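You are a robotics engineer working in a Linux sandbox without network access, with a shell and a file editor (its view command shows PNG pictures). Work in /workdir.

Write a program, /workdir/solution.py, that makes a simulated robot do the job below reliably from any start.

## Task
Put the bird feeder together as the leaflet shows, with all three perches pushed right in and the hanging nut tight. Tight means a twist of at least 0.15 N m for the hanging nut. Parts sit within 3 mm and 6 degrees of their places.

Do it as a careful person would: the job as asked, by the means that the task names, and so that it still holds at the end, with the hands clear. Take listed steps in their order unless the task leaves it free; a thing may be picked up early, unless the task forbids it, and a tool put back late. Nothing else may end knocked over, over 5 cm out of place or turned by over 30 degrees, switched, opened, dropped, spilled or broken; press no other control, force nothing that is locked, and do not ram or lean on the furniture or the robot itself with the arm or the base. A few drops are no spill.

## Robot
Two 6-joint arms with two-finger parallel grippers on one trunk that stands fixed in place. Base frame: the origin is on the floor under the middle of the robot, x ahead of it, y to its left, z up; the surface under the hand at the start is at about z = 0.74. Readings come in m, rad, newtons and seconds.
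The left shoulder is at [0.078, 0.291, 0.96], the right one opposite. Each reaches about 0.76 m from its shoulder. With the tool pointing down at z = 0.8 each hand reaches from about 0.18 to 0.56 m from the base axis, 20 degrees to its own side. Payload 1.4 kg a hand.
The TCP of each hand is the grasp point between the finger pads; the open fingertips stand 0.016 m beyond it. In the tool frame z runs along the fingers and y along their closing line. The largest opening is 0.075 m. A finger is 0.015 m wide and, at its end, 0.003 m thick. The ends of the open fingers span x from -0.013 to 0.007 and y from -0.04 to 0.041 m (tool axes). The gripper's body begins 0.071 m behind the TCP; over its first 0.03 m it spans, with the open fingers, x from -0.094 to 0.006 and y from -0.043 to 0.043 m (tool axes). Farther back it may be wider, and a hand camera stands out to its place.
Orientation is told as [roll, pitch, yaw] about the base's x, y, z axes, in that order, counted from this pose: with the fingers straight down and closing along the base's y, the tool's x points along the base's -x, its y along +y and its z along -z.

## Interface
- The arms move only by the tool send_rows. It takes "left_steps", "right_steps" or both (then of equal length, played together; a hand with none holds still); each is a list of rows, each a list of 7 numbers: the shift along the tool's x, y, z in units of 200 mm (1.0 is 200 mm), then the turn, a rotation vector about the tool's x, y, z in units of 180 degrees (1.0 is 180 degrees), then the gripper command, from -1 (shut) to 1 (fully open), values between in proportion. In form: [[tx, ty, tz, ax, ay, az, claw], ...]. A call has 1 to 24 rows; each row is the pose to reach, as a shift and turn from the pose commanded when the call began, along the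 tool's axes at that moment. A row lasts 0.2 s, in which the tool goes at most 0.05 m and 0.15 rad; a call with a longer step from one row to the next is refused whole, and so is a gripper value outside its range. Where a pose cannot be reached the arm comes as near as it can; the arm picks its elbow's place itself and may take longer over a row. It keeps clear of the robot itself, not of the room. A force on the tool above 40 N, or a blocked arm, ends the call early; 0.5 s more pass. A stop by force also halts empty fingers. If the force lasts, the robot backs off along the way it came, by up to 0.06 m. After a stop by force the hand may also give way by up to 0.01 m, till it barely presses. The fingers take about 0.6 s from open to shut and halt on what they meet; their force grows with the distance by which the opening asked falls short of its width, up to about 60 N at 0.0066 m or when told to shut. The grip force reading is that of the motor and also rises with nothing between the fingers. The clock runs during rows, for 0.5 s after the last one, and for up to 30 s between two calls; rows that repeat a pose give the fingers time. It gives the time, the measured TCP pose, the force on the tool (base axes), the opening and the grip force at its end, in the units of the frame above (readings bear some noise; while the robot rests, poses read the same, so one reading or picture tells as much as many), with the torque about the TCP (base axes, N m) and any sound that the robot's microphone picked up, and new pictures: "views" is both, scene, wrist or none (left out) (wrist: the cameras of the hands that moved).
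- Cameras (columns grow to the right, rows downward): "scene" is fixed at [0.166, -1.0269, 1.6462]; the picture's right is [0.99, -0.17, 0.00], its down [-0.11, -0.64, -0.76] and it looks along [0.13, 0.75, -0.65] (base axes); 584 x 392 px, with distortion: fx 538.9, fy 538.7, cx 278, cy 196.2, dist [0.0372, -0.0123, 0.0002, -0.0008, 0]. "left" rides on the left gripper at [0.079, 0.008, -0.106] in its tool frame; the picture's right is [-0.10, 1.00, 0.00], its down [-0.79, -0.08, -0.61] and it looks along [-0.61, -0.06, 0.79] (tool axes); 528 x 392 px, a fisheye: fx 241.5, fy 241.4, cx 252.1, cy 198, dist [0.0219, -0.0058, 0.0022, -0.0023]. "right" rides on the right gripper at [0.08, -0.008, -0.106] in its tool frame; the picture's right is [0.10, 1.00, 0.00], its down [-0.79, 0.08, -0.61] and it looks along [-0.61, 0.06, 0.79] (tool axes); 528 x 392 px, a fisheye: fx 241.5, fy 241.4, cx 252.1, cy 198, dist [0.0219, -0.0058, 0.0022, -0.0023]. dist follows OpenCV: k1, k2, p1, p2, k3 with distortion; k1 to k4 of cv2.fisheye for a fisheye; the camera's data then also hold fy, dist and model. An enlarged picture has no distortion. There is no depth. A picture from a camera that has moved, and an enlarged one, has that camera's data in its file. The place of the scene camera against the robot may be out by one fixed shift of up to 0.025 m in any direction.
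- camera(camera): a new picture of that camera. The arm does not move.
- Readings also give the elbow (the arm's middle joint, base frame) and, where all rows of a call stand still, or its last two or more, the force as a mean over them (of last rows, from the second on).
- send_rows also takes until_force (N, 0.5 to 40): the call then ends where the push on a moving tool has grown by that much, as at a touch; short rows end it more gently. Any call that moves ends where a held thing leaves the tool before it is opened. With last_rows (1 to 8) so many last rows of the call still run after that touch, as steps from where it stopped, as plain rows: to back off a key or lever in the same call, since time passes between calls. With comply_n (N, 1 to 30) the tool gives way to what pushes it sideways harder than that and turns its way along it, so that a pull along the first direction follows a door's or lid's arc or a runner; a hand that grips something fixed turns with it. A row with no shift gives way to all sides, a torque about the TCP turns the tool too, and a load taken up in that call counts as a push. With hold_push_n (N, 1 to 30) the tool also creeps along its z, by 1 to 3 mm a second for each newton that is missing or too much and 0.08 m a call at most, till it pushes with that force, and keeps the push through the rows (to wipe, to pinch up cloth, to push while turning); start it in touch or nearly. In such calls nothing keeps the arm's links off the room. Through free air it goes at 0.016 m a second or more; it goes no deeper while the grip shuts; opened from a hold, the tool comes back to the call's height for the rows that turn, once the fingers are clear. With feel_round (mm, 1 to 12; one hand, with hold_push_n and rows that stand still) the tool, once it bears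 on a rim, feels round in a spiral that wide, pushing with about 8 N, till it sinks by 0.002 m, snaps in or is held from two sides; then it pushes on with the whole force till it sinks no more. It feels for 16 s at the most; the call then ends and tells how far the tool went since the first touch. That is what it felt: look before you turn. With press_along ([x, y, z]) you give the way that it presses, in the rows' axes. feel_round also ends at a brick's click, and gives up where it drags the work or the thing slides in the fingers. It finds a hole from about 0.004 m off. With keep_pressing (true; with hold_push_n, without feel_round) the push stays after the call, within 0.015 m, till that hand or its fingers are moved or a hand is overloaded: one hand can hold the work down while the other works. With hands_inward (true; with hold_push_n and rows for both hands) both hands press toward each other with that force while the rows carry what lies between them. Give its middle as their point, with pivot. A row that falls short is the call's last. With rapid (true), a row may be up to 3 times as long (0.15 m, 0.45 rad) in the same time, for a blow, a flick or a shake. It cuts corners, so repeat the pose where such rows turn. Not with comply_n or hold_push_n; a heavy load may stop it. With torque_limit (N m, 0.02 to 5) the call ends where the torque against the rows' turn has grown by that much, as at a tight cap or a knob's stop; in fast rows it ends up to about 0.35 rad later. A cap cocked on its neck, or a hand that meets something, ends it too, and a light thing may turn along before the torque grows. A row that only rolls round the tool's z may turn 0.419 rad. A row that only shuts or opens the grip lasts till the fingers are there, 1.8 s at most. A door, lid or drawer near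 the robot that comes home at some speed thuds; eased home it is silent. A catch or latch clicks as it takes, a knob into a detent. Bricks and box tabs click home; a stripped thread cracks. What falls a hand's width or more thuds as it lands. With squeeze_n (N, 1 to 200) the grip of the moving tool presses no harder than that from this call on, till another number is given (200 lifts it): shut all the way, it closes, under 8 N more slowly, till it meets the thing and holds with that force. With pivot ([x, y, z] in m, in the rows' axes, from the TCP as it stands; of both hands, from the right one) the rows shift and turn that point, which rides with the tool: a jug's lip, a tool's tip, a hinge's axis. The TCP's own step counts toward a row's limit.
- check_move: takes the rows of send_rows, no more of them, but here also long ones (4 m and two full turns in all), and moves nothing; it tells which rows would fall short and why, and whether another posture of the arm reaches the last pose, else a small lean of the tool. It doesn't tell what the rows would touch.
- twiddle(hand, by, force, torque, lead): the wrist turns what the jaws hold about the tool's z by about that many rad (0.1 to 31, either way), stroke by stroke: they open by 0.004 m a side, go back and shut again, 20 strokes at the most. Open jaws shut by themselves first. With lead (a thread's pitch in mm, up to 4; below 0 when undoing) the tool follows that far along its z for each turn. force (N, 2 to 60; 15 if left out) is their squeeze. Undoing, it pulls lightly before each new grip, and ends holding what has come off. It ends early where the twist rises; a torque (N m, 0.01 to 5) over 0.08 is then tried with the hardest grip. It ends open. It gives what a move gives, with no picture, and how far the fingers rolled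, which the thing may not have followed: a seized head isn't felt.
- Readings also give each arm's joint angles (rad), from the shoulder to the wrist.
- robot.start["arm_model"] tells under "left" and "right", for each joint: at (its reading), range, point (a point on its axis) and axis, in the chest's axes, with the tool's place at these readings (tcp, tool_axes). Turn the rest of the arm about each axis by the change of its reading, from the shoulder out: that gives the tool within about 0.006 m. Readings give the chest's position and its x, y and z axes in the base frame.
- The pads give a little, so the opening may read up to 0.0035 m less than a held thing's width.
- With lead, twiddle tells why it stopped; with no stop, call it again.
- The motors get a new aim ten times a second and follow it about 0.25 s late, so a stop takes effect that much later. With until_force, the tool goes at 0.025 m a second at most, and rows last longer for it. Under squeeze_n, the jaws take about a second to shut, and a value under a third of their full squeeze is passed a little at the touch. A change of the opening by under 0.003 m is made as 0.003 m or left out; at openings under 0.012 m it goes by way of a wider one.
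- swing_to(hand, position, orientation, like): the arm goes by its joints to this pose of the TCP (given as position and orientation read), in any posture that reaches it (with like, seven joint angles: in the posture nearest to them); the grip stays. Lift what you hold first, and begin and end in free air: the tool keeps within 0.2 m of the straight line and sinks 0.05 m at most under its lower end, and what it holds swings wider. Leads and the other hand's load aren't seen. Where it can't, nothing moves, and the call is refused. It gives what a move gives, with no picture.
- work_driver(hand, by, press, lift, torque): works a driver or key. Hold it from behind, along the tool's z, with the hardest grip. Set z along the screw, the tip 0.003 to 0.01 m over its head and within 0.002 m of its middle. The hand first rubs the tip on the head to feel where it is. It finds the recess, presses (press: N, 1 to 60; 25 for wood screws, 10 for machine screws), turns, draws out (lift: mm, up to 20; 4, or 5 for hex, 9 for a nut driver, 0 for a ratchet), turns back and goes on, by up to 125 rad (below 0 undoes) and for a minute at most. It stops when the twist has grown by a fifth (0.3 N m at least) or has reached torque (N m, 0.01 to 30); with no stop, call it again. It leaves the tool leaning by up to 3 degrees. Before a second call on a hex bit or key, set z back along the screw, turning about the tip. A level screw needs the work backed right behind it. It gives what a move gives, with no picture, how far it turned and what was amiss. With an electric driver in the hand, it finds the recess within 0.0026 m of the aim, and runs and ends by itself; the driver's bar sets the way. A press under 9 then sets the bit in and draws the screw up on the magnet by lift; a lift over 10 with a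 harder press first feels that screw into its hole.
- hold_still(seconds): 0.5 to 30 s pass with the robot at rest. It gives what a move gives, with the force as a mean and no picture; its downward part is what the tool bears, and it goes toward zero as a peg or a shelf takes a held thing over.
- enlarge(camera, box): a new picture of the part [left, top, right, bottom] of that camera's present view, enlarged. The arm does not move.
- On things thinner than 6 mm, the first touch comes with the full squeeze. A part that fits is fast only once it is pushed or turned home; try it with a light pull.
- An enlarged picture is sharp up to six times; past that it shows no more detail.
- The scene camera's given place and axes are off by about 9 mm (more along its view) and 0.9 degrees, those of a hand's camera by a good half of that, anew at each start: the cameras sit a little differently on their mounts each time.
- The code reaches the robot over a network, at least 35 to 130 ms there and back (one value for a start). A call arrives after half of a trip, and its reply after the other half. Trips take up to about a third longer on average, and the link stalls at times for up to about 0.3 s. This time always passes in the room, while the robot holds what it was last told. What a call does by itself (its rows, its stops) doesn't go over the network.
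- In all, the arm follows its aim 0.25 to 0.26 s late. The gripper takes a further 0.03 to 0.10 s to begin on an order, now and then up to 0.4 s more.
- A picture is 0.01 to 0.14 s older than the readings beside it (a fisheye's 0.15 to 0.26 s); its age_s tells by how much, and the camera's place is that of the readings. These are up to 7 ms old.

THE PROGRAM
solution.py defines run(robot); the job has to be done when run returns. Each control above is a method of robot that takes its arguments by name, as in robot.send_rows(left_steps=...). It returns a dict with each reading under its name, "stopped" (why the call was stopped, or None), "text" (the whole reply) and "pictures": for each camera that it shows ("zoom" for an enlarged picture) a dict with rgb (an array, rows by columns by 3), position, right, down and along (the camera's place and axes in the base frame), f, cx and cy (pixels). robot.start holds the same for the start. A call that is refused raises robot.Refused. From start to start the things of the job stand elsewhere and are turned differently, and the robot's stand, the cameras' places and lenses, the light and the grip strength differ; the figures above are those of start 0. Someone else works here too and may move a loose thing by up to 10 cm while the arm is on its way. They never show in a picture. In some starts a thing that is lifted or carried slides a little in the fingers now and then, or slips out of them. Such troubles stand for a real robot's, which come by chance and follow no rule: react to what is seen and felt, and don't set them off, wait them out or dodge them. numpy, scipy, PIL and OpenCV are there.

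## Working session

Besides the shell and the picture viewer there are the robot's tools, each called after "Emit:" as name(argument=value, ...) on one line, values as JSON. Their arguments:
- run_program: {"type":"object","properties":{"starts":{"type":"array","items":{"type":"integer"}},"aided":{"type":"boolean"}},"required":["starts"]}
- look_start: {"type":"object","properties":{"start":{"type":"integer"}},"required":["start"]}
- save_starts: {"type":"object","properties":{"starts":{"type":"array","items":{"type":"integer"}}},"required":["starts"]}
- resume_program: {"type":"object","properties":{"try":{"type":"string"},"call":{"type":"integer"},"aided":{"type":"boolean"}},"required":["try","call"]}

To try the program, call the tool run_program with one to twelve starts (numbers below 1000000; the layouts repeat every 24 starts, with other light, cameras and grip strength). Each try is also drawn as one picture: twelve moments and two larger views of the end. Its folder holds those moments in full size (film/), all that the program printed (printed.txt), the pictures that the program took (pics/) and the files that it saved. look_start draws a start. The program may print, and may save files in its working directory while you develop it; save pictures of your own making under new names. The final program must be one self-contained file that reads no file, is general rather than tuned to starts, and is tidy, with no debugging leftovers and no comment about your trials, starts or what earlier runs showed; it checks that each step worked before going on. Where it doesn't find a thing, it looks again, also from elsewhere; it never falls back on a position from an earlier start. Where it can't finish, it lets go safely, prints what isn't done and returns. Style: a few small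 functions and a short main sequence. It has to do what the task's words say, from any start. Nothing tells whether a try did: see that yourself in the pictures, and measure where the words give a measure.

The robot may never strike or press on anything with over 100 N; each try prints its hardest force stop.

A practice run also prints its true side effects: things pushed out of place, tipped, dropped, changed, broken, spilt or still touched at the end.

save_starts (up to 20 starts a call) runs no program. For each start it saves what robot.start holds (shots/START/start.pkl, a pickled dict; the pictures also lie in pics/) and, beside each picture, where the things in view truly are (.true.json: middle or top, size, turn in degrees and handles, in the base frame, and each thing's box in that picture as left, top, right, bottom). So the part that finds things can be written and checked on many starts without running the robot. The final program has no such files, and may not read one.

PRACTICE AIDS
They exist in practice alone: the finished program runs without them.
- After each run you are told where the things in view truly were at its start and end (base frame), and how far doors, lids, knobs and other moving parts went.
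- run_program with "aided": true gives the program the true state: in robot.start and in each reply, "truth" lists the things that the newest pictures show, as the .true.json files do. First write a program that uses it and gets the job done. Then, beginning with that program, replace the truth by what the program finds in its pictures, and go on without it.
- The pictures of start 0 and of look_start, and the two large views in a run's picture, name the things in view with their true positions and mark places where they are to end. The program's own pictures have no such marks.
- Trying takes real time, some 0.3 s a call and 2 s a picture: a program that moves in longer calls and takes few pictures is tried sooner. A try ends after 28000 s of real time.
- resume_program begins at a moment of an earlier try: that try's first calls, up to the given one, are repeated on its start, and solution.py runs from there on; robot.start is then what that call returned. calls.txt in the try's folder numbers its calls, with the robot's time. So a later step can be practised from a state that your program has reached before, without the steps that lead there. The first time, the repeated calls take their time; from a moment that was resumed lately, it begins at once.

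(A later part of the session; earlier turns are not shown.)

```bash
cd /workdir; cat src/c_vision.py src/d_arm.py
```

```text
# ---------------------------------------------------------------- seeing

class Picture:
    """A picture with its lens, and the camera's pose as the robot reads it."""

    def __init__(self, data):
        self.rgb, self.bend = data["rgb"], data["dist"] if data.get("model") == "fisheye" else None
        self.focal, self.centre = array([data["f"], data.get("fy", data["f"])]), array([data["cx"], data["cy"]]) - 0.5
        self.size = array(self.rgb.shape[1::-1])
        axes = Rotation.from_matrix(array([data["right"], data["down"], data["along"]]).T)
        self.read_pose = frame(data["position"], axes.as_rotvec())

    def pixels(self, points):
        """Where points in the camera's frame show."""
        if self.bend is None:
            return points[..., :2] / np.maximum(points[..., 2:], 1e-4) * self.focal + self.centre
        angle = np.arctan2(norm(points[..., :2]), points[..., 2])[..., None]
        return unit(points[..., :2]) * angle * np.polyval([*self.bend[::-1], 1], angle ** 2) * self.focal + self.centre

    def shows(self, points):
        pixels = self.pixels(points)
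        return ((pixels > 3) & (pixels < self.size - 4)).all(-1) & (unit(points)[..., 2] > 0.45)


def sample(image, pixels):
    return cv2.remap(image, pixels.astype(np.float32), None, cv2.INTER_LINEAR, borderMode=cv2.BORDER_REPLICATE)


def features(rgb):
    """Log brightness and two log colour ratios."""
    r, g, b = cv2.split(np.log(cv2.GaussianBlur(rgb.astype(np.float32), (0, 0), 0.8) + 12))
    return np.dstack([(r + g + b) / 3, 2.5 * (g - r), r + g - 2 * b])


class Crop:
    """The surroundings of a part in a picture, as a camera turned toward the part would see them."""

    def __init__(self, picture, kind, pose, margin):
        sight = apply(pose, kind.middle)
        self.turn = Rotation.align_vectors(Z, unit(sight))[0].as_matrix()
        reach = min(kind.radius / norm(sight), 0.9)
        native = picture.focal[0] / unit(sight)[2]
        self.focal = min(native, (80 if kind.clear else 200) / reach)
        self.size, self.half = reach * self.focal, int(min((reach + margin / norm(sight)) * self.focal, 320))
        rows, columns = np.mgrid[-self.half:self.half + 1, -self.half:self.half + 1] / self.focal
        smooth = cv2.GaussianBlur(picture.rgb.astype(np.float32), (0, 0), 0.4 * native / self.focal - 0.2)
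        self.rgb = sample(smooth, picture.pixels(np.dstack([columns, rows, 1 + 0 * rows]) @ self.turn))
        self.picture, self.features = picture, features(self.rgb)

    def pixels(self, points):
        points = points @ self.turn.T
        return points[..., :2] / np.maximum(points[..., 2:], 1e-4) * self.focal + self.half

    def shows(self, points):
        return self.picture.shows(points) & (abs(self.pixels(points) - self.half) < self.half - 2).all(-1)

    def rates(self, pose, points):
        """How the pixels of a part's points move with each twist of the part."""
        points = apply(pose, points)
        rates = np.stack([self.pixels(points + axis * 1e-6) - self.pixels(points) for axis in (X, Y, Z)], -1) / 1e-6
        return np.concatenate([rates, np.cross((points - pose[:3, 3])[:, None], rates)], -1)

    def slopes(self, colour, scale):
        """Per pixel of the shrunk crop: the direction of any edge, and the way in which this colour fades."""
        small = cv2.resize(self.features, None, fx=scale, fy=scale, interpolation=cv2.INTER_AREA)
        gx, gy = (cv2.Sobel(small, -1, *order, scale=1 / 8) for order in ((1, 0), (0, 1)))
        floor = 0.01 + 0.025 * norm(colour)
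        power = (gx ** 2 + gy ** 2).sum(-1) + floor ** 2
        cx, cy = gx @ unit(colour), gy @ unit(colour)
        fade = np.sqrt(cx ** 2 + cy ** 2 + (2 * floor) ** 2)
        maps = [(gx ** 2 - gy ** 2).sum(-1) / power, 2 * (gx * gy).sum(-1) / power, -cx / fade, -cy / fade]
        return cv2.GaussianBlur(np.dstack(maps).astype(np.float32), (0, 0), 0.8)


class Edges:
    """The edges of a part that a crop should show, in the part's frame. Poses are in the camera's frame."""

    def __init__(self, crop, kind, pose, blockers, spacing):
        eye = inv(pose)[:3, 3]
        step = max(norm(eye - kind.middle) / crop.focal * spacing, 0.6 * MM)
        points, tangents, outward, sharp = map(np.concatenate, zip(*[s.edges(eye, step) for s in kind.solids]))
        open_view = kind.clear | (first_hit(kind.solids, SAME, eye, points + outward * 0.12 * MM - eye) > 0.9995)
        points, tangents, sharp = points[open_view], tangents[open_view], sharp[open_view]
        sideways = unit(np.cross(points - eye, tangents))
        free = [np.isinf(first_hit(kind.solids, SAME, eye, points + s * sideways * 0.35 * MM - eye)) for s in (1, -1)]
        side = free[0].astype(int) - free[1]
        keep = (sharp & kind.colour.any() | (side != 0)) & (points[:, 2] > kind.cut)
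        keep &= norm(np.cross(unit(points - eye), tangents)) > 0.15
        rays, whole = apply(pose, points), max(keep.sum(), 1)
        keep &= crop.shows(rays)
        for solids, at in blockers:
            keep &= first_hit(solids, at, np.zeros(3), rays) > 1
        self.crop, self.enough = crop, keep.sum() > max(15, 0.12 * whole)
        self.points, self.outline = points[keep], (side[keep] != 0) & kind.colour.any()
        self.tangents = tangents[keep] * np.where(side[keep] < 0, -1, 1)[:, None]

    def project(self, pose):
        """The edges' pixels, and their normals in the crop, outward on the outline."""
        pixels = self.crop.pixels(apply(pose, self.points))
        ahead = unit(self.crop.pixels(apply(pose, self.points + self.tangents * 1e-4)) - pixels)
        return pixels, ahead[:, ::-1] * [-1, 1]

    def template(self, pose):
        """The edges' pixels, and the weights with which a crop's slopes there add up to a score."""
        pixels, normals = self.project(pose)
        nx, ny = normals.T
        weights = np.c_[nx * nx - ny * ny, 2 * nx * ny, normals * self.outline[:, None]]
        return pixels, (weights / (len(pixels) + self.outline.sum() + 10)).astype(np.float32)

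    def match(self, pose, reach, colour):
        """The likeliest step in the crop across each edge: its pixel, the normal, and a weight."""
        pixels, normals = self.project(pose)
        offsets = np.arange(-reach - 2, reach + 2.1, 0.5)
        line = pixels[:, None] + normals[:, None] * offsets[:, None]
        profile = sum(sample(self.crop.features, line + normals[:, None, ::-1] * [k, -k]) for k in (-1.5, 0, 1.5)) / 3
        slope, offsets = (profile[:, 4:] - profile[:, :-4]) / 2, offsets[3:-3]
        fading = -slope @ unit(colour)
        tinted = np.hypot(slope[..., 0] / 2, np.where(fading > 0, fading, fading / 2)) * np.where(fading > 0, 1, 0.6)
        strength = np.where(self.outline[:, None], tinted, norm(slope))
        before, here, after = strength[:, :-2], strength[:, 1:-1], strength[:, 2:]
        score = ((here > before) & (here >= after)) * here / (here + 0.06) * np.exp(-(offsets / reach) ** 2)
        best = np.arange(len(pixels)), score.argmax(1)
        before, here, after = before[best], here[best], after[best]
        found = offsets[best[1]] + np.clip((after - before) / (4 * here - 2 * (before + after) + 1e-9), -1, 1) / 2
        faint = np.clip(0.05 * norm(colour), 0.01, 0.02)
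        return pixels + normals * found[:, None], normals, (score[best] > 0) * here ** 2 / (here ** 2 + faint ** 2)


def scan(crop, kind, poses, doubt, blockers):
    """Slides the edges of each pose over the crop; gives the index of the best, it shifted, and the doubt left."""
    rates, scale = crop.rates(poses[0], kind.middle[None])[0], min(1, 45 / crop.size)
    scatter = rates @ doubt @ rates.T + np.eye(2) * (2 / scale) ** 2
    gain = doubt @ rates.T @ inv(scatter)
    reach = int(min(3 * np.sqrt(scatter.trace()) * scale, 70))
    maps = np.pad(crop.slopes(kind.colour, scale), ((reach, reach + 1), (reach, reach + 1), (0, 0)))
    moves = np.dstack(np.meshgrid(*[np.arange(-reach, reach + 1) / scale] * 2))
    scores = np.tile(-0.004 * (moves @ inv(scatter) * moves).sum(-1), (len(poses), 1, 1))
    for pose, score in zip(poses, scores):
        for pixel, weights in zip(*Edges(crop, kind, pose, blockers, 3 / scale).template(pose)):
            u, v = ((pixel + 0.5) * scale).astype(int)
            score += maps[v:v + 2 * reach + 1, u:u + 2 * reach + 1] @ weights
    best, v, u = np.unravel_index(scores.argmax(), scores.shape)
    return best, nudge(poses[best], gain @ moves[v, u]), doubt - gain @ rates @ doubt


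def sift(crop, kind, pose, doubt, blockers):
    """Tries many poses round this one, keeps to the best of them, and narrows down."""
    dice = np.random.default_rng(0)
    for size in (40, 70, 120):
        scale = min(1, size / crop.size)
        maps, edges = crop.slopes(kind.colour, scale), Edges(crop, kind, pose, blockers, 3 / scale)
        for _ in range(3 * edges.enough):
            twists = dice.multivariate_normal(np.zeros(6), doubt, 250, check_valid="ignore", method="eigh")
            pixels = crop.pixels(apply(nudge(pose, twists), edges.points))
            scores = (sample(maps, (pixels + 0.5) * scale - 0.5) * edges.template(pose)[1]).sum((1, 2))
            elite = twists[np.argsort(-scores)[:20]]
            pose, doubt = nudge(pose, elite.mean(0)), np.cov(elite.T) + 0.2 * doubt
    return pose


def fit(crop, kind, pose, prior, doubt, blockers):
    """Pulls a pose onto the crop's edges; gives it, the information gained, and the share of edges that agree."""
    trust = inv(doubt)
    for reach in (5, 4, 3, 2):
        edges = Edges(crop, kind, pose, blockers, 5)
        if not edges.enough:
            return pose, 0 * trust, 0.0
        found, normals, weights = edges.match(pose, reach, kind.colour)
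        for width in np.maximum(reach * array([0.4, 0.25, 0.2, 0.2]), 0.5):
            misses = ((crop.pixels(apply(pose, edges.points)) - found) * normals).sum(1)
            rates = (crop.rates(pose, edges.points) * normals[..., None]).sum(1)
            pull = rates.T * 0.1 * weights / (width ** 2 + misses ** 2)
            pose = nudge(pose, -solve(pull @ rates + trust, pull @ misses + trust @ twist_between(prior, pose)))
    return pose, pull @ rates, np.average((abs(misses) < 1.2) * weights, weights=0.3 + edges.outline)


GRID = np.dstack(np.meshgrid(np.arange(0.16, 0.78, 0.0025), np.arange(-0.6, 0.6, 0.0025), indexing="ij"))


def from_above(picture, camera, height, blockers, board):
    """The colour at each place of the grid at this height, the board's grey taken off; 9 where it doesn't show."""
    points = apply(inv(camera), np.dstack([GRID, np.full(GRID.shape[:2], BOARD + height)]))
    coarse = points[1::3, 1::3]
    hidden = np.any([first_hit(*blocker, np.zeros(3), coarse.reshape(-1, 3)) < 2 for blocker in blockers], 0)
    hidden = cv2.dilate(hidden.reshape(coarse.shape[:2]).astype(np.uint8), np.ones((2, 2)))
    shown = picture.shows(points) & (cv2.resize(hidden, GRID.shape[1::-1]) == 0)
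    colour = sample(features(picture.rgb), picture.pixels(points))[..., 1:]
    for reach in (0.6, 0.3, 0.15):
        greyish = shown & (norm(colour) < reach) & (abs(GRID - board.mean(0)) < BOARD_SIZE / 2).all(-1)
        colour = colour - (np.median(colour[greyish], 0) if greyish.any() else 0)
    return np.where(shown[..., None], colour, 9)


def colour_spots(colour, kind):
    """For each place of the grid, how much it looks like this part with grey board round it."""
    tint, strength = kind.colour[1:], norm(kind.colour[1:])
    share = colour @ tint / strength ** 2
    astray = colour @ (tint[::-1] * [1, -1]) / strength / (0.04 + 0.08 * strength)
    alike = np.exp(-(np.log(np.maximum(share, 1e-3)) / 0.5) ** 2 / 2 - astray ** 2 / 2).astype(np.float32)
    grey = ((norm(colour) < min(0.25, 0.6 * strength)) + 0.5 * (colour[..., 0] == 9)).astype(np.float32)
    inner = min(kind.bulk[0][1], 0.045) / 0.0025
    outer = (kind.bulk[0][1] if kind is DISH else kind.radius) / 0.0025 + 3
    distance = np.hypot(*np.mgrid[-40:41, -40:41])
    ring = ((distance > outer) & (distance < outer + 4)).astype(np.float32)
    length = 2.5 if kind is PERCH else 1
    body = cv2.GaussianBlur(alike, (0, 0), 0.6 * inner * length)
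    return body * length ** 0.7 * cv2.filter2D(grey, -1, ring / ring.sum()) ** (1 if kind is DISH else 2)


# ---------------------------------------------------------------- moving

ARMS_APART = 0.035                                 # the robot itself keeps its arms about this far from each other
JOINT_CHOICES = np.arange(1, 64)[:, None] >> np.arange(6) & 1
STIFFNESS = array([80, 80, 80, 10, 10, 10])        # of the joints, in N m per rad


class Arm(Hand):
    """Drives one arm. `aim` is where its motors are told to be; they stick within `friction` of it."""

    def __init__(self, bench, side):
        super().__init__(bench.belief, bench.robot.start, side)
        self.bench, self.claw, self.outward = bench, 1.0, 1 if side == "left" else -1
        self.read(tool_pose(bench.robot.start, side))
        self.aim, self.friction = self.joints, array([3, 8, 5.5, 6, 6.5, 6]) / 1000

    @property
    def other(self):
        return next(arm for arm in self.bench.arms if arm is not self)

    @property
    def held(self):
        return [part for part in self.bench.parts if part.known and part.rides_on(self)]

    def send(self, aims, loaded, **options):
        """Plays joint aims as rows, and tells whether a limit ended them. Only a load keeps a long lead."""
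        steps = twist_between(SAME, inv(self.linkage.forward(self.aim)) @ self.linkage.forward(array(aims)))
        rows = np.c_[steps[:, :3] / 0.2, steps[:, 3:] / pi, np.full(len(steps), self.claw)].tolist()
        try:
            reply = self.bench.robot.send_rows(**{self.side + "_steps": rows}, **options)
        except self.bench.robot.Refused as why:
            raise Trouble("a move was refused: %s" % why)
        self.read(tool_pose(reply, self.side))
        self.gap = reply[self.side + "_finger_gap"]
        lead = (aims[-1] - self.joints) * (not reply["stopped"])
        self.aim = self.joints + (lead if loaded else np.clip(lead, -self.friction, self.friction))
        if "meet the other arm" in reply["text"]:
            raise Trouble("the arms are in each other's way")
        if reply["stopped"] and not options.keys() & {"torque_limit", "until_force"}:
            raise Trouble("the %s arm was stopped: %s" % (self.side, reply["stopped"]))
        return bool(reply["stopped"])

    def strain(self, joints, force):
        """How far ahead each joint has to be aimed for the fingertips to push with this force."""
        return self.linkage.screws(joints, 0.01 * Z)[:, :3] @ force / STIFFNESS

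    def follow(self, path, pace=1.0, push=np.zeros(3), **options):
        """Follows a dense path of joint angles at a share of the top speed, aiming ahead by each joint's friction.
        Tells whether a limit on force or torque ended it."""
        if not np.isfinite(path).all():
            raise Trouble("the %s arm cannot reach" % self.side)
        steps = twist_between(*(self.linkage.forward(p) for p in (path[:-1], path[1:])))
        effort = np.max([norm(steps[:, :3]) / 0.04, norm(steps[:, 3:]) / 0.12, abs(np.diff(path, axis=0)).max(1) / 0.17], 0)
        clock = np.r_[0, np.cumsum(effort / pace + 1e-9)]
        count = int(clock[-1]) + 1
        ticks = np.r_[0.4, np.arange(1, count), count - 0.4, count] if count > 1 else np.ones(1)
        marks = np.stack([np.interp(np.r_[0, ticks] / count * clock[-1], clock, joint) for joint in path.T], 1)
        lead, aims = self.aim - self.joints, []
        for before, joints in zip(marks, marks[1:]):
            lead = np.where(abs(joints - before) > 0.0007, np.sign(joints - before) * self.friction, lead)
            aims.append(joints + lead + self.strain(joints, push))
        aims += aims[-1:] * (3 if count > 3 else 1)
        return any(self.send(aims[first:first + 22], push.any() or first + 22 < len(aims), **options)
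                   for first in range(0, len(aims), 22))

    def line(self, goal):
        """The joint angles along the straight way to this pose."""
        path = self.joints_for(nudge(self.pose, np.linspace(0, 1, 25)[:, None] * twist_between(self.pose, goal)))
        return np.vstack([self.joints, path[1:]])

    def glide(self, goal, pace=0.4):
        self.follow(self.line(goal), pace)

    def press(self, force):
        self.send([self.aim + share * self.strain(self.joints, force) for share in (0.3, 0.6, 1, 1)], True)

    def settle(self, goal, within=MM, point=np.zeros(3), axis=Z):
        """Glides to a pose, and trims until this point of the tool is close to its place, above all across the axis.
        As each joint that moves lands a little off, it moves only those that are worth it."""
        weights = np.diag([1, 1, 1, 0.04, 0.04, 0.04]) - np.pad(0.55 * np.outer(axis, axis), (0, 3))
        stuck = 0
        for attempt in range(8):
            miss = weights @ twist_between(self.pose @ frame(point), goal @ frame(point))
            if norm(miss) < within * (1 + 0.06 * attempt) or stuck == 2:
                return
            rates = weights @ self.linkage.screws(self.joints, point).T * JOINT_CHOICES[:, None]
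            turns = np.linalg.pinv(rates) @ miss
            costs = norm((rates @ turns[..., None])[..., 0] - miss) ** 2 + (rates ** 2).sum((1, 2)) * 0.003 ** 2
            start, lead = self.joints, self.aim - self.joints
            path = self.line(goal) if norm(miss) > 4 * MM else array([start, start + turns[costs.argmin()]])
            self.follow(path, 0.4)
            left = weights @ twist_between(self.pose @ frame(point), goal @ frame(point))
            stuck = (stuck + 1) * (left @ miss > 0.7 * miss @ miss)
            way = np.sign(path[-1] - start) * (abs(path[-1] - start) > 0.0007)
            short = np.clip((path[-1] - self.joints) * way, -0.01, 0.01) * (way * lead < 0)
            self.friction = np.clip(self.friction + 0.1 * short, 0.001, 0.016)

    def grip(self, gap, squeeze=30):
        """Opens the fingers to this gap, or shuts them with this force."""
        self.claw = float(np.clip(2 * gap / OPEN - 1, -1, 1))
        self.send([self.aim] * (3 if gap else 6), True, squeeze_n=squeeze)

    def balls(self, joints, gaps):
        """Spheres round hand and arm, some room to spare included: their centres for each posture, and radii."""
        links = frame(self.values[:3]) @ self.linkage.links(joints + self.bias(joints))
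        finger = np.vstack([FINGER_BALLS + [0, gap / 2, 0, 0] for gap in gaps])
        hand = np.vstack([finger, finger * [1, -1, 1, 1], PALM_BALLS + [0, 0, 0, 0.002]])
        points, outward = self.linkage.points, self.linkage.axes[4]
        centres = [apply(links[:, 1], np.linspace(points[1], points[2], 4)[1:3]),
                   apply(links[:, 2], np.linspace(points[2], points[3], 5)),
                   apply(links[:, 3], array([self.linkage.wrist + 0.068 * outward, points[3] + 0.045 * outward])),
                   apply(links[:, 5] @ self.linkage.tool, hand[:, :3])]
        return np.concatenate(centres, 1), np.r_[np.full(9, 0.052), hand[:, 3]]

    def clearance(self, joints, gaps=None, part=None):
        """For each posture, the least room round this arm with what it holds, or with these gaps at this part."""
        centres, radii = self.balls(joints, gaps or [self.gap])
        if self.held and part is None:
            skin = apply(inv(self.pose), np.vstack([apply(held.pose, held.kind.skin) for held in self.held]))
            centres = np.concatenate([centres, apply(self.pose_at(joints), skin)], 1)
            radii = np.r_[radii, np.zeros(len(skin))]
        room = np.minimum(self.bench.distance(centres, self.held + [part]), self.other.distance(centres) - ARMS_APART)
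        upper_arm, offsets = centres[:, 1:2] - centres[:, :1], centres[:, 7:] - centres[:, :1]
        shares = np.clip((offsets * upper_arm).sum(-1) / norm(upper_arm) ** 2, -1, 2)
        room[:, 7:] = np.minimum(room[:, 7:], norm(offsets - shares[..., None] * upper_arm) - 0.044)
        return (room - radii).min(1)

    def distance(self, points):
        """How far points are from this arm."""
        centres, radii = self.balls(self.joints[None], [self.gap])
        return (cdist(centres[0], points.reshape(-1, 3)) - radii[:, None]).min(0).reshape(points.shape[:-1])

    def leeway(self, joints):
        """How far each posture is from the joints' limits and from a stretched elbow."""
        low, high = self.linkage.limits.T
        return np.nan_to_num(np.minimum(np.minimum(joints - low, high - joints).min(-1), 0.43 * joints[..., 2] ** 2), nan=-1)

    def way_out(self, poses):
        """The freest short path away from one of these poses: up, back along the fingers, or toward the shoulder."""
        paths = []
        for pose in poses:
            back, home = -pose[:3, 2], unit((self.linkage.points[0] - pose[:3, 3]) * [1, 1, 0])
            paths += [self.joints_for(shift(unit(way), np.linspace(0, 0.045, 16)) @ pose)
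                      for way in (Z, back, Z + back, 3 * Z + home, Z + home)]
        paths = [path for path in paths if self.leeway(path).min() > 0]
        if not paths:
            raise Trouble("the %s arm has no way out" % self.side)
        return max(paths, key=lambda path: np.minimum(self.clearance(path[::3]), 0.004).sum()
                   + 0.02 * min(self.leeway(path).min(), 0.1))

    def withdraw(self):
        self.follow(self.way_out([self.pose]), 0.4)

    def rate(self, poses, gaps, part):
        """Marks from 0 to 1 for each row of stations: 0 if one is out of reach or touches something."""
        joints = self.joints_for(poses.reshape(-1, 4, 4)).reshape(poses.shape[:-2] + (6,))
        marks = np.clip((self.leeway(joints).min(-1) - 0.04) / 0.3, 0, 1) ** 0.5
        marks *= abs(np.diff(np.nan_to_num(joints), axis=-2)).max((-1, -2), initial=0) < 1
        for station in range(poses.shape[-3])[::-1]:
            alive = marks > 0
            if alive.any():
                room = self.clearance(joints[alive, station], gaps, part)
                marks[alive] *= np.clip((room - 0.002) / 0.01, 0, 1) ** 0.4
        return marks

    def levelled(self, joints, ups, heights=None):
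        """These postures with the tool leant so that these directions in it point up, and at these heights."""
        poses = self.pose_at(joints)
        poses[:, :3, :3] = rot(np.cross((poses[:, :3, :3] @ ups[..., None])[..., 0], Z)) @ poses[:, :3, :3]
        if heights is not None:
            poses[:, 2, 3] = heights
        return self.joints_for(poses)

    def route(self, goal, room, scatter):
        """The legs of a way to these joint angles that keeps this room, or as much as its ends allow; or None.
        What is held stays level if it is to end so."""
        ends, dice = array([self.joints, goal]), np.random.default_rng(0)
        tips, tight = self.pose_at(ends), self.clearance(ends) - 0.002
        level = self.held and norm(tips[0, 2, :3] - tips[1, 2, :3]) < 0.2

        def is_free(path):
            away = cdist(self.pose_at(path)[:, :3, 3], tips[:, :3, 3])
            return self.clearance(path) >= np.minimum((tight + 0.15 * away).min(1), room)

        def between(a, b):
            path = np.linspace(a, b, int(abs(a - b).max() / 0.025) + 2)
            rows = np.linspace(*self.pose_at(array([a, b]))[:, 2], len(path))
            return self.levelled(path, unit(rows[:, :3]), rows[:, 3]) if level else path

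        def is_open(a, b):
            path = between(a, b)
            return self.leeway(path).min() > min(self.leeway(ends).min() - 0.01, 0.02) and is_free(path).all()

        if is_open(*ends):
            return [between(*ends)]
        mixed = ends[0] + dice.uniform(0, 1, (600, 6)) * (ends[1] - ends[0]) + dice.normal(0, scatter, (600, 6))
        for _ in range(2 * bool(level)):
            mixed = self.levelled(mixed[self.leeway(mixed) > 0], tips[0, 2, :3])
        nodes = np.vstack([self.joints_for(chain(shift(Z, 0.015 * np.arange(1, 9) ** 1.33), tips)), mixed])
        nodes = nodes[self.leeway(nodes) > 0.04]
        nodes = np.vstack([ends, nodes[is_free(nodes)][:90]])
        cost, proven = cdist(nodes, nodes) + 0.2, set()
        for _ in range(400):
            before, way = dijkstra(cost, indices=0, return_predecessors=True)[1], [1]
            while before[way[0]] >= 0:
                way.insert(0, before[way[0]])
            if len(way) == 1:
                break
            for a, b in set(zip(way, way[1:])) - proven:
                if not is_open(nodes[a], nodes[b]):
                    cost[a, b] = cost[b, a] = 0
                    break
                proven.add((a, b))
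            else:
                return [between(nodes[a], nodes[b]) for a, b in zip(way, way[1:])]
        return None

    def travel(self, goal):
        """Goes to a pose through free air."""
        if not self.try_travel(goal):
            raise Trouble("no free way for the %s arm" % self.side)

    def try_travel(self, goal):
        joints = self.joints_for(goal)
        for room, scatter in ((0.02, 0.3), (0.015, 0.6), (0.01, 0.2)) * int(self.leeway(joints) > 0):
            if legs := self.route(joints, room, scatter):
                for leg in legs:
                    self.follow(leg, 0.7 if self.held else 1)
                return True
        return False


class Bench:
    """The robot, its arms, the parts, and the room round them."""
    PLATFORM = array([(-0.2, -0.44, 0.80), (0.168, 0.44, 0.862)])
    POST = array([(-0.025, -0.025, 0.8), (0.025, 0.025, 1.6)])
    SIDES = 0.56

    def __init__(self, robot):
        self.robot, self.belief = robot, Belief()
        self.parts = [Part(self.belief, kind) for kind in (DISH, ROOF, COLLAR, CONE, TUBE, PERCH, PERCH, PERCH, NUT)]
        self.dish, self.roof, self.collar, self.cone, self.tube, *self.perches, self.nut = self.parts
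        self.rod, self.lugs = Part(self.belief, ROD, self.dish, shift(Z, ROD_TOP)), Part(self.belief, LUGS, self.dish)
        self.arms = self.left, self.right = Arm(self, "left"), Arm(self, "right")
        self.cradles = [Part(self.belief, CRADLES) for _ in self.perches]
        self.board = array([(0.17, -0.5), (0.7, 0.5)])
        self.floor = BOARD + ROD_TOP               # until the arms are calibrated, they stay above all parts
        self.good = 0.15                           # a plan with this mark is not worth moving things for

    def distance(self, points, ignored=(), room=True):
        """How far points are from the parts and cradles where they were last seen, and from the board, robot,
        leaflet and side tables. Long distances come out too short."""
        cylinders = [(part.pose @ pose, *sizes) for part in self.parts + self.cradles
                     if part not in ignored for pose, *sizes in part.kind.bulk]
        shape, points = points.shape[:-1], points.reshape(-1, 3)
        x, y, z = points.T
        least = np.full(len(points), np.inf)
        if room:
            far_edge = self.board[1, 0] if self.floor == BOARD else 0.5
            leaflet = np.maximum(0.9 * (far_edge + 0.015 - x) + 0.43 * (z - BOARD), z - 1.01)
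            robot = [norm(points - np.clip(points, *corners)) for corners in (self.PLATFORM, self.POST)]
            sides = np.maximum(self.SIDES - abs(y), z - 0.98)
            least = np.min([z - self.floor + 0.0015, leaflet, sides, *robot], 0)
        for pose, radius, low, high in cylinders:
            away = cdist(apply(pose, Z[None] * (low + high) / 2), points)[0] - np.hypot(radius, (high - low) / 2)
            near = np.flatnonzero(away < np.minimum(least, 0.075))
            u, v, w = apply(inv(pose), points[near]).T
            out, beyond = np.hypot(u, v) - radius, np.maximum(low - w, w - high)
            away[near] = np.where((out > 0) & (beyond > 0), np.hypot(out, beyond), np.maximum(out, beyond))
            least = np.minimum(least, away)
        return least.reshape(shape)
```

```bash
cd /workdir; cat src/e_look.py
```

```text
# ---------------------------------------------------------------- finding the parts

AGREE = 0.55


def margin(arm, part):
    """How far from its believed place a part may show to this camera."""
    jacobian = part.seen_from(arm.camera)[:3]
    return 0.006 + 2.5 * np.sqrt(np.linalg.eigvalsh(jacobian @ arm.belief.cov @ jacobian.T).max())


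def photograph(arm, part=None):
    """A picture from the hand's camera, enlarged on where the part may be; None if that is out of view."""
    if part is None:
        data = arm.bench.robot.camera(camera=arm.side)["pictures"][arm.side]
    else:
        points = apply(inv(arm.camera.pose) @ part.pose, part.kind.skin)
        usable = arm.lens.shows(points) & (unit(points)[:, 2] > 0.55)
        if usable.mean() < 0.4:
            return None
        pixels = arm.lens.pixels(points[usable])
        border = (margin(arm, part) / norm(points[usable]) * arm.lens.focal[0])[:, None]
        low, high = (pixels - border).min(0), (pixels + border).max(0)
        half = np.clip((high - low).max() / 2, 44, 150)
        middle = np.clip((low + high) / 2, half, arm.lens.size - half - 1)
        corners = np.r_[middle - half, middle + half].astype(int).tolist()
        data = arm.bench.robot.enlarge(camera=arm.side, box=corners)["pictures"]["zoom"]
    picture = Picture(data)
    arm.read(picture.read_pose @ inv(arm.mount))
    return picture


def blockers(arm, part=None):
    """The solids that may hide the part from this camera, with their poses in the camera's frame."""
    found = [solid for hand in arm.bench.arms if part is not hand.tips for solid in hand.solids()]
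    found.append(([Hull(box(*arm.bench.PLATFORM.T / MM))], SAME))
    eye, whole = arm.camera.pose[:3, 3], part.parent if part in (arm.bench.rod, arm.bench.lugs) else part
    for other in arm.bench.parts:
        if other.known and other is not whole and not other.kind.clear:
            if part is None or norm(np.cross(other.middle - eye, unit(part.middle - eye))) < (
                    other.kind.radius + 1.5 * part.kind.radius):
                found.append((other.kind.solids, other.pose))
    return [(solids, inv(arm.camera.pose) @ pose) for solids, pose in found]


def measure(arm, part, picture, any_turn=False):
    """Finds the part in the picture near where it is believed, and updates the belief.
    Tells whether it is there, or gives None if too little of it can show."""
    camera, kind, hiding = arm.camera.pose, part.kind, blockers(arm, part)
    crop = Crop(picture, kind, inv(camera) @ part.pose, margin(arm, part))

    def expected():
        rows, sight = both(camera).T @ part.seen_from(arm.camera), apply(inv(camera), part.middle)
        to_origin = lever((inv(camera) @ part.pose)[:3, 3] - sight)
        noise = to_origin @ np.diag(np.repeat([0.12 * MM, 0.15 * MM / kind.radius], 3) ** 2) @ to_origin.T
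        noise[:3, :3] += np.outer(sight, sight) * 0.004 ** 2
        return rows, rows @ arm.belief.cov @ rows.T + noise

    def trial(start):
        part.local = start
        prior, (jacobian, doubt) = inv(camera) @ part.pose, expected()
        _, pose, left_open = scan(crop, kind, prior[None], doubt, hiding)
        pose, information, agreement = fit(crop, kind, sift(crop, kind, pose, left_open, hiding), prior, doubt, hiding)
        return agreement, start, jacobian, doubt, twist_between(prior, pose), information

    starts = [before := part.local]
    if any_turn and kind.period:
        turns = frame(part.middle, np.outer(np.arange(-18, 18) * kind.period / 36, Z)) @ frame(-part.middle) @ part.pose
        starts = [before @ inv(part.pose) @ half[scan(crop, kind, inv(camera) @ half, expected()[1], hiding)[0]]
                  for half in np.split(turns, 2)]
    agreement, start, jacobian, doubt, twist, information = best(map(trial, starts))
    seen = bool(agreement > AGREE and twist @ solve(doubt, twist) < 40)
    part.local = start if seen else before
    if seen:
        arm.belief.update(jacobian, doubt, twist, information)
    return seen if information.any() else None


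def look(arm, part):
    """Measures a part in a new picture; if it isn't as believed, allows that it was pushed or has slid."""
    picture = photograph(arm, part)
    seen = picture and measure(arm, part, picture)
    if seen is False and part in arm.bench.parts:
        before = arm.belief.cov.copy()
        part.loosen(spread(4, 4, 4, 6, 6, 6) if part.parent else spread(6, 6, 0, 0, 0, 8 * bool(part.kind.period)))
        seen = measure(arm, part, photograph(arm, part) or picture, not part.parent and part.kind is not DISH)
        if not seen:
            arm.belief.cov = before
    return seen


def search(arm, wanted, picture):
    """Looks over the arm's half of the board for those of these parts whose place isn't known."""
    bench = arm.bench
    for part in wanted:
        if part.known:
            continue
        kind, yaw, last_seen = part.kind, spot_of(part.pose, part.kind)[2], (part.parent, part.local)
        height = 0.015 if kind is DISH else apply(kind.rest, kind.middle)[2]
        spots = colour_spots(from_above(picture, arm.camera.pose, height, blockers(arm), bench.board), kind)
        places = np.dstack([GRID, np.full(spots.shape, BOARD + 0.015)])
        missing = [other for other in bench.parts if other.rides_on(part) or not other.known]
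        spots[bench.distance(places, missing + bench.cradles, False) < 0.006] = 0
        spots[(abs(GRID - bench.board.mean(0)) > np.ptp(bench.board, axis=0) / 2 + 0.03).any(-1)] = 0
        spots[GRID[..., 1] * arm.outward < -0.01 - kind.radius] = 0
        for _ in range(2):
            if spots.max() < 0.12:
                break
            place = GRID.reshape(-1, 2)[spots.argmax()]
            spots[norm(GRID - place) < max(0.03, 0.7 * kind.radius)] = 0
            part.rest(*place, yaw, 4 + 0.12 * kind.radius / MM)
            aim_along(arm, part)
            close = photograph(arm, part)
            part.known = bool(close and measure(arm, part, close, any_turn=True))
            if part.known:
                break
            part.parent, part.local = last_seen


def aim_along(arm, part):
    """Notes that a part's place was read off this camera's picture, so that it shares the camera's errors."""
    change = np.eye(len(arm.belief.cov))
    carried = (lever(part.pose[:3, 3] - arm.camera.pose[:3, 3]) @ arm.camera.jacobian())[:3]
    sight = part.pose[:3, 3] - arm.camera.pose[:3, 3]
    change[part.errors][:2] += (carried - np.outer(sight / sight[2], carried[2]))[:2]
    arm.belief.cov = change @ arm.belief.cov @ change.T


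def hand_poses(at, yaws, tilts, rolls=0.0):
    """Poses of the tool at a point; with a positive tilt the camera rises over that point."""
    return chain(frame(at), spin(Z, yaws), FINGERS_DOWN, spin(Y, tilts), spin(X, rolls))


def lookouts(arm):
    """Poses of the tool from which its camera overlooks the board; the arm parks at the first."""
    return [hand_poses((x, arm.outward * y, z), arm.outward * yaw, tilt)[0] for x, y, z, yaw, tilt in (
        (0.3, 0.33, 1.0, 0, -0.05), (0.38, 0.22, 1.04, -0.4, -0.35), (0.45, 0.33, 1.0, 0, -0.3),
        (0.3, 0.12, 1.0, -0.5, -0.05))]


def park(*arms):
    """Takes arms to their side, as far as the way is free; twice, as one may first be in the other's way."""
    for arm in arms * len(arms):
        home = lookouts(arm)[0]
        if abs(arm.joints - arm.joints_for(home)).max() > 0.15:
            arm.try_travel(home)


def watch(arm, point, prefer, distances=(0.19, 0.25, 0.32)):
    """Brings the camera to see a point past the fingers, from the free place that gets the best mark for its joint
    angles, the way to the camera and its distance. Tells whether there was such a place."""
    if any(part.kind is ROOF for part in arm.held):
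        sights = unit(array([(-0.04, 0, 1)]))
    else:
        sights = unit(array([(-0.25, 0, 1), (-0.7, 0.65, 0.75), (-0.7, -0.65, 0.75)]))[:3 if arm.gap < 0.02 else 1]
    aimed = frame(-arm.mount[:3, 3] - np.multiply.outer(distances, sights))
    poses = chain(hand_poses(point, angles(18), np.arange(-1.3, 0.61, 0.19), np.arange(-0.9, 1, 0.3)), aimed)
    joints, eyes = arm.joints_for(poses), (poses @ arm.mount)[:, :3, 3] - point
    marks = np.where(arm.leeway(joints) > 0.06, prefer(np.nan_to_num(joints), unit(eyes), norm(eyes)), -99)
    ranked = np.argsort(-marks)[:min((marks > -99).sum(), 1500)]
    sight_lines = point + eyes[ranked, None] * np.linspace(0.2, 0.9, 8)[:, None]
    room = arm.bench.distance(sight_lines, arm.held + arm.other.held, arm.bench.floor == BOARD)
    open_view = (np.minimum(room, arm.other.distance(sight_lines)) / norm(sight_lines - point)).min(1, initial=0.25)
    marks = marks[ranked] + 5 * open_view
    ranked = ranked[np.argsort(-marks)[:(open_view > 0).sum()]]
    for batch in np.array_split(ranked, 10):
        free = batch[arm.clearance(joints[batch]) > 0.022] if len(batch) else []
        if len(free) and arm.try_travel(poses[free[0]]):
            return True
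    return False


def watch_across(arm, point, axis, steep):
    """Brings the camera to see a point from close by, across this axis, and about this steeply from above."""
    return watch(arm, point, lambda joints, ways, distances: -abs(ways @ axis) - 0.5 * abs(ways[:, 2] - steep)
                 - 4 * distances - 0.05 * norm(joints - arm.joints))


def watch_near(arm, point, pose):
    """Brings the camera to see a point from a posture close to that for this pose, so that their errors are alike."""
    near = arm.joints_for(pose)
    return watch(arm, point, lambda joints, ways, distances: -norm(joints - near) - 2 * distances)


def sweep(bench, wanted):
    """Searches for these parts from where the hands are, then from the lookouts; tells whether all were found."""
    views = [(arm, None) for arm in bench.arms] + [(arm, pose) for arm in bench.arms for pose in lookouts(arm)[::-1]]
    for arm, pose in views:
        if all(part.known for part in wanted):
            break
        if pose is not None:
            park(arm.other)
            arm.try_travel(pose)
        search(arm, wanted, photograph(arm))
    return all(part.known for part in wanted)


def take_stock(bench, parts):
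    """Looks whether those of these parts that are loose are still where they were, and finds those that aren't."""
    for part in parts:
        if part.known and part.parent is None:
            arm = min(bench.arms, key=lambda arm: norm(arm.pose[:3, 3] - part.middle))
            riders = [rider for rider in (bench.roof, bench.collar) if rider.parent is part]
            part.known = look(arm, part) is not False or any(
                look(eye, thing) for eye, thing in [(arm.other, part)] + [(arm, rider) for rider in riders])
    if not sweep(bench, parts):
        raise Trouble("cannot find the " + next(part.kind.name for part in parts if not part.known))


def calibrate(arm):
    """Looks at the dish from postures far apart, which shows the errors of the arm's joints and camera."""
    dish, visited = arm.bench.dish, [arm.joints]

    def novelty(joints, ways, distances):
        return cdist(joints, visited).min(1) - 0.25 * norm(joints - arm.joints) - 3 * distances - 9 * (ways[:, 2] < 0.6)

    for _ in range(6):
        if watch(arm, dish.pose[:3, 3] + 0.02 * Z, novelty, (0.3, 0.34, 0.38)):
            visited.append(arm.joints)
            if look(arm, dish) is False:
                take_stock(arm.bench, [dish])


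def outline_board(bench, greys):
    """Puts the board where these maps from above are grey, with other colours round it."""
    size = (BOARD_SIZE / 0.0025).astype(int)
    kernel = np.pad(np.ones(size), 12, constant_values=-2)
    score = cv2.filter2D(np.sign(np.sum(greys, 0)).astype(np.float32), -1, kernel, borderType=cv2.BORDER_CONSTANT)
    bench.board = GRID.reshape(-1, 2)[score.argmax()] + np.outer((-0.5, 0.5), BOARD_SIZE)


def survey(bench):
    """Learns the errors of both arms, and finds the board."""
    for arm in bench.arms:
        for pose in lookouts(arm)[:2] * (arm.claw == 1):
            arm.travel(pose)
            if look(arm, arm.tips):
                break
        arm.grip(0)
    take_stock(bench, [bench.dish])
    greys = []
    for arm in bench.arms:
        park(arm.other)
        calibrate(arm)
        for pose in lookouts(arm)[1::-1]:
            arm.travel(pose)
            colour = from_above(photograph(arm), arm.camera.pose, 0, blockers(arm), bench.board)
            greys.append(np.where(norm(colour) < 0.25, 1.5, -1.0 * (colour[..., 0] < 9)))
    outline_board(bench, greys)


def find_parts(bench):
    """Finds all parts, and notes the cradles in which the perches lie."""
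    take_stock(bench, bench.parts)
    bench.floor = BOARD
    bench.perches.sort(key=lambda perch: norm(perch.middle - bench.dish.middle))
    for perch, cradles in zip(bench.perches, bench.cradles):
        cradles.place(perch, SAME, spread(0.1, 0.1, 0.1, 0.1, 0.1, 0.1))
        cradles.attach(None)
```

```bash
cd /workdir; cat src/f_handle.py
```

```text
# ---------------------------------------------------------------- handling

ROUND = spin(Z, angles(18))


class Grip:
    """Ways to hold a part: poses of the tool in its frame, turns that leave it the same, width, squeeze,
    how much wider the fingers open, and poses that are second best."""

    def __init__(self, poses, turns, width, squeeze, slack=22, makeshift=()):
        self.poses, self.worth = array([*poses, *makeshift]), np.repeat([1, 0.4], [len(poses), len(makeshift)])
        self.turns, self.width, self.squeeze = turns, width * MM, squeeze
        self.gap = min((width + slack) * MM, OPEN)

    def holds(self, arm):
        return arm.claw == -1 and abs(arm.gap - self.width + 0.001) < 0.004


def tip_grips(heights, tilts, yaws=0.0, across=SAME):
    """Poses of the tool that hold with the ends of the fingers at these heights of a part's axis."""
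    return chain(shift(Z, array(heights) * MM), across, hand_poses(0 * Z, yaws, array(tilts) * DEG), shift(Z, -0.01))


GRIPS = {
    DISH: Grip(tip_grips((160, 177), (-30, -15, 0), angles(18)), SAME[None], 6, 60),
    CONE: Grip(np.vstack([tip_grips(9.5, (12, 16, 20)), tip_grips(11, (-10, -25))]), ROUND, 38, 35),
    COLLAR: Grip(tip_grips(46, (-30, 12, 16, 20), angles(18)[:6]), THIRDS, 56, 55),
    PERCH: Grip(tip_grips(49.5, (-25, -15, -5, 5, 12), pi, inv(LYING)), spin(Z, angles(36)), 12, 60, 8,
                tip_grips(49.5, (-10, 0), (0, pi), inv(LYING)) @ shift(Z, -0.004)),
    TUBE: Grip(tip_grips((55, 70), (-55, -40, -25, -10)), ROUND, 54.6, 20),
    ROOF: Grip(tip_grips(26, (-45, -30, -15, 0, 12)), ROUND, 25.2, 45),
    NUT: Grip(tip_grips(6, (-130, -110, -95, -80, -70, 70, 90, 110, 130)), ROUND, 26, 45, 18),
}


def rate_ways(arm, part, way, holds, grip=None):
    """The marks for bringing a part along a way, for each turn and hold."""
    grip = grip or GRIPS[part.kind]
    return arm.rate(way @ (grip.turns[:, None] @ holds)[:, :, None], [grip.gap, grip.width], part)


def approach(tools, length):
    """These poses of the tool, drawn back as steeply as the pads allow."""
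    across = tools[..., :3, 1]
    return frame(unit(Z - across * across[..., 2:]) * length) @ tools


def rate_grasps(arm, part, holds):
    """The marks for taking a part where it is, for each turn and hold."""
    grip = GRIPS[part.kind]
    tools = part.pose @ grip.turns[:, None] @ holds
    return arm.rate(np.stack([approach(tools, 0.045), tools], 2), [grip.gap, grip.width], part)


def from_over(pose):
    return shift(Z, array([0.045, 0])) @ pose


def plan_carry(bench, part, way, detour=0.0):
    """The mark, arm and hold for picking a part up and bringing it along a way. A hold that can only be taken
    after the part has been moved counts with the share `detour`."""
    plans, holds = [], GRIPS[part.kind].poses
    ends = [rate_ways(arm, part, way, holds).max(0) * GRIPS[part.kind].worth for arm in bench.arms]
    for arm, marks in zip(bench.arms, array(ends)):
        if marks.any():
            marks[marks > 0] *= rate_grasps(arm, part, holds[marks > 0]).max(0)
        plans.append((marks.max(), arm, holds[marks.argmax()]))
    if detour * np.max(ends) > best(plans)[0]:
        lifted = max(rate_grasps(arm, part, holds).max() for arm in bench.arms)
        plans.append((detour * np.max(ends) * lifted ** 0.3, None, None))
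    return best(plans)


def open_for(arm, part, joints):
    """Opens the fingers round a part, a little wider than they need if there is room in this posture."""
    gaps = np.minimum(GRIPS[part.kind].gap + array([0, 0.005, 0.01]), OPEN)
    arm.grip(max(gaps, key=lambda gap: gap + min(3 * (arm.clearance(joints[None], [gap], part)[0] - 0.002), 0)))


def grasp(arm, part, hold):
    """Shuts the hand on a part."""
    grip, marks = GRIPS[part.kind], rate_grasps(arm, part, hold[None])
    if not marks.any():
        raise Trouble("the %s arm cannot reach the %s" % (arm.side, part.kind.name))
    hold = grip.turns[marks.argmax()] @ hold
    open_for(arm, part, arm.joints_for(part.pose @ hold))
    arm.travel(approach(part.pose @ hold, 0.045))
    for length in (0.02, 0):
        if not look(arm, part):
            raise Trouble("cannot see the " + part.kind.name)
        arm.settle(approach(part.pose @ hold, length), 1.3 * MM + 0.1 * length)
    arm.grip(0, grip.squeeze)
    if not grip.holds(arm):
        raise Trouble("missed the " + part.kind.name)
    part.picked_at = part.pose
    part.place(arm, inv(hold), spread(0.1, 0.4, 0.1, 1, 0.1, 1))
    allow_slide(part, 2)


def allow_slide(part, size):
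    """Allows that a held part has slid by some millimetres, and as many degrees, between the pads."""
    part.loosen(spread(*size * array([1, 0.1, 1, 0.3, 1.3, 0.3])), shift(Z, 0.01))
    part.loosen(spread(0, 0, 0, 0, 0, 1.3 * size * bool(part.kind.period)), part.local)


def pick(arm, part, hold, lift=0.045):
    grasp(arm, part, hold)
    arm.settle(shift(Z, lift) @ arm.pose, 3 * MM)
    if not look(arm, part):
        raise Trouble("lost the " + part.kind.name)


class Track:
    """A straight way of a held part along the z of a frame fixed on another part; stations are heights on it."""

    def __init__(self, arm, part, base, frames, stations):
        self.arm, self.part, self.base, grip = arm, part, base, GRIPS[part.kind]
        ways = base.pose @ chain(frames, grip.turns)[:, None] @ shift(Z, array(stations))
        marks = arm.rate(ways @ inv(part.local), [grip.gap, grip.width], part)
        if marks.max() == 0:
            raise Trouble("the %s arm cannot bring the %s there" % (arm.side, part.kind.name))
        self.frame = chain(frames, grip.turns)[marks.argmax()]

    def tool(self, height, sway=SAME):
        return self.base.pose @ self.frame @ shift(Z, height) @ sway @ inv(self.part.local)

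    @property
    def height(self):
        return (inv(self.base.pose @ self.frame) @ self.part.pose)[2, 3]

    def settle(self, height, within):
        self.arm.settle(self.tool(height), within, self.part.local[:3, 3], self.part.pose[:3, 2])

    def sink(self, stop):
        """Goes down in short steps as long as the part follows; tells whether it got there."""
        for height in np.r_[np.arange(self.height - 0.006, stop, -0.006), stop - 0.002, stop - 0.003]:
            self.arm.glide(self.tool(height), 0.25)
            if self.height < stop + 0.001 or self.height > height + 0.0045:
                break
        return self.height < stop + 0.002

    def wiggle(self, stop):
        """Presses lightly while it leads the part round and turns it to and fro; tells whether it then goes down."""
        t = np.linspace(0, 4 * pi, 60)
        sway = frame(np.c_[np.cos(t), np.sin(t), 0 * t] * MM, np.outer(np.sin(1.5 * t), Z) * 3.5 * DEG)
        self.arm.follow(self.arm.joints_for(self.tool(self.height, sway)), 0.25, push=-4 * self.part.pose[:3, 2])
        return self.sink(stop)


def let_go(arm, part, parent):
    part.attach(parent)
    open_for(arm, part, arm.joints)
    arm.withdraw()


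def look_over(arm, parts):
    """Looks at parts that stand together, from half above; tells whether the first was seen."""
    watch(arm, parts[0].middle * [1, 1, 0] + Z * (BOARD + 0.04), lambda joints, ways, distances:
          -3 * abs(ways[:, 2] - 0.75) - 3 * abs(distances - 0.25) - 0.3 * norm(joints - arm.joints))
    return [look(arm, part) for part in parts][0]


def find_lugs(arm):
    """Looks closely at the lugs, which alone show how the dish is turned."""
    dish, lugs = arm.bench.dish, arm.bench.lugs
    if look_over(arm, [dish]) and (picture := photograph(arm, lugs)):
        dish.loosen(spread(0, 0, 0, 0, 0, 3))
        measure(arm, lugs, picture, any_turn=True)
        dish.local, lugs.local = lugs.pose, SAME


def set_down(arm, part, goal):
    grip = GRIPS[part.kind]
    goals = goal @ grip.turns
    goal = goals[arm.rate(from_over(goals[:, None]) @ inv(part.local), [grip.gap, grip.width], part).argmax()]
    arm.travel(shift(Z, 0.02) @ goal @ inv(part.local))
    allow_slide(part, 2)
    look(arm, part)
    arm.settle(shift(Z, 0.006) @ goal @ inv(part.local), 2 * MM)
    arm.glide(shift(Z, -0.002) @ goal @ inv(part.local), 0.15)
    let_go(arm, part, None)
    part.rest_again(5)
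    if not look_over(arm, [other for other in (arm.bench.collar,) if other.parent is part] + [part]):
        raise Trouble("lost the " + part.kind.name)


def free_places(bench, part, spots):
    """The poses for those spots (x, y, yaw) at which a part, with all that rides on it, would stand free on the board."""
    load = [other for other in bench.parts if other.known and other.rides_on(part)]
    skin = apply(part.kind.rest @ inv(part.pose), np.vstack([apply(other.pose, other.kind.skin) for other in load]))
    skin = np.vstack([skin * [share, share, 1] for share in (0.3, 0.65, 1)])
    on_board = (abs(spots[:, :2] - bench.board.mean(0)) < BOARD_SIZE / 2 - 0.6 * part.kind.bulk[0][1] - 0.015).all(1)
    poses = frame(spots[on_board] * [1, 1, 0] + Z * BOARD, spots[on_board] * Z)
    room = bench.distance(apply(poses, skin[skin[:, 2] < 0.09]), load, room=False).min(1, initial=1)
    return poses[room > 0.012] @ shift(Z, -0.008 * (part.kind is PERCH)) @ part.kind.rest


def arrange(bench, part, mark):
    """Moves a part to the place on the board that gets the best mark, unless its mark is good already."""
    here, dice, top, chosen = part.local, np.random.default_rng(0), 1.5 * mark(), None
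    spots = dice.uniform([bench.board[0, 0], -0.35, -pi], [bench.board[1, 0], 0.35, pi], (900, 3))
    for _ in range(3 * int(top < 1.5 * bench.good)):
        for goal in free_places(bench, part, spots)[:120]:
            part.local = goal
            worth = mark()
            part.local = here
            if worth > top:
                ease, arm, hold = plan_carry(bench, part, from_over(goal))
                if worth * ease ** 0.3 > top:
                    top, chosen = worth * ease ** 0.3, (arm, hold, goal)
        spots = dice.normal(spot_of(chosen[2], part.kind), [0.02, 0.02, 0.25], (25, 3)) if chosen else spots[::-1]
    if chosen:
        arm, hold, goal = chosen
        pick(arm, part, hold, 0.02)
        set_down(arm, part, goal)
        park(arm)


def prepare(bench, part, plan, outlook=lambda: 1):
    """Moves the feeder, while its rod is free, and then the part, if that makes for a better plan; gives the plan."""
    if not bench.roof.rides_on(bench.dish):
        arrange(bench, bench.dish, lambda: (ahead := outlook()) and ahead * plan(0.15)[0])
    arrange(bench, part, lambda: plan(0)[0])
    mark, *how = plan(0)
    if mark == 0 or outlook() == 0:
        raise Trouble("there is no room or reach for the " + part.kind.name)
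    return how
```

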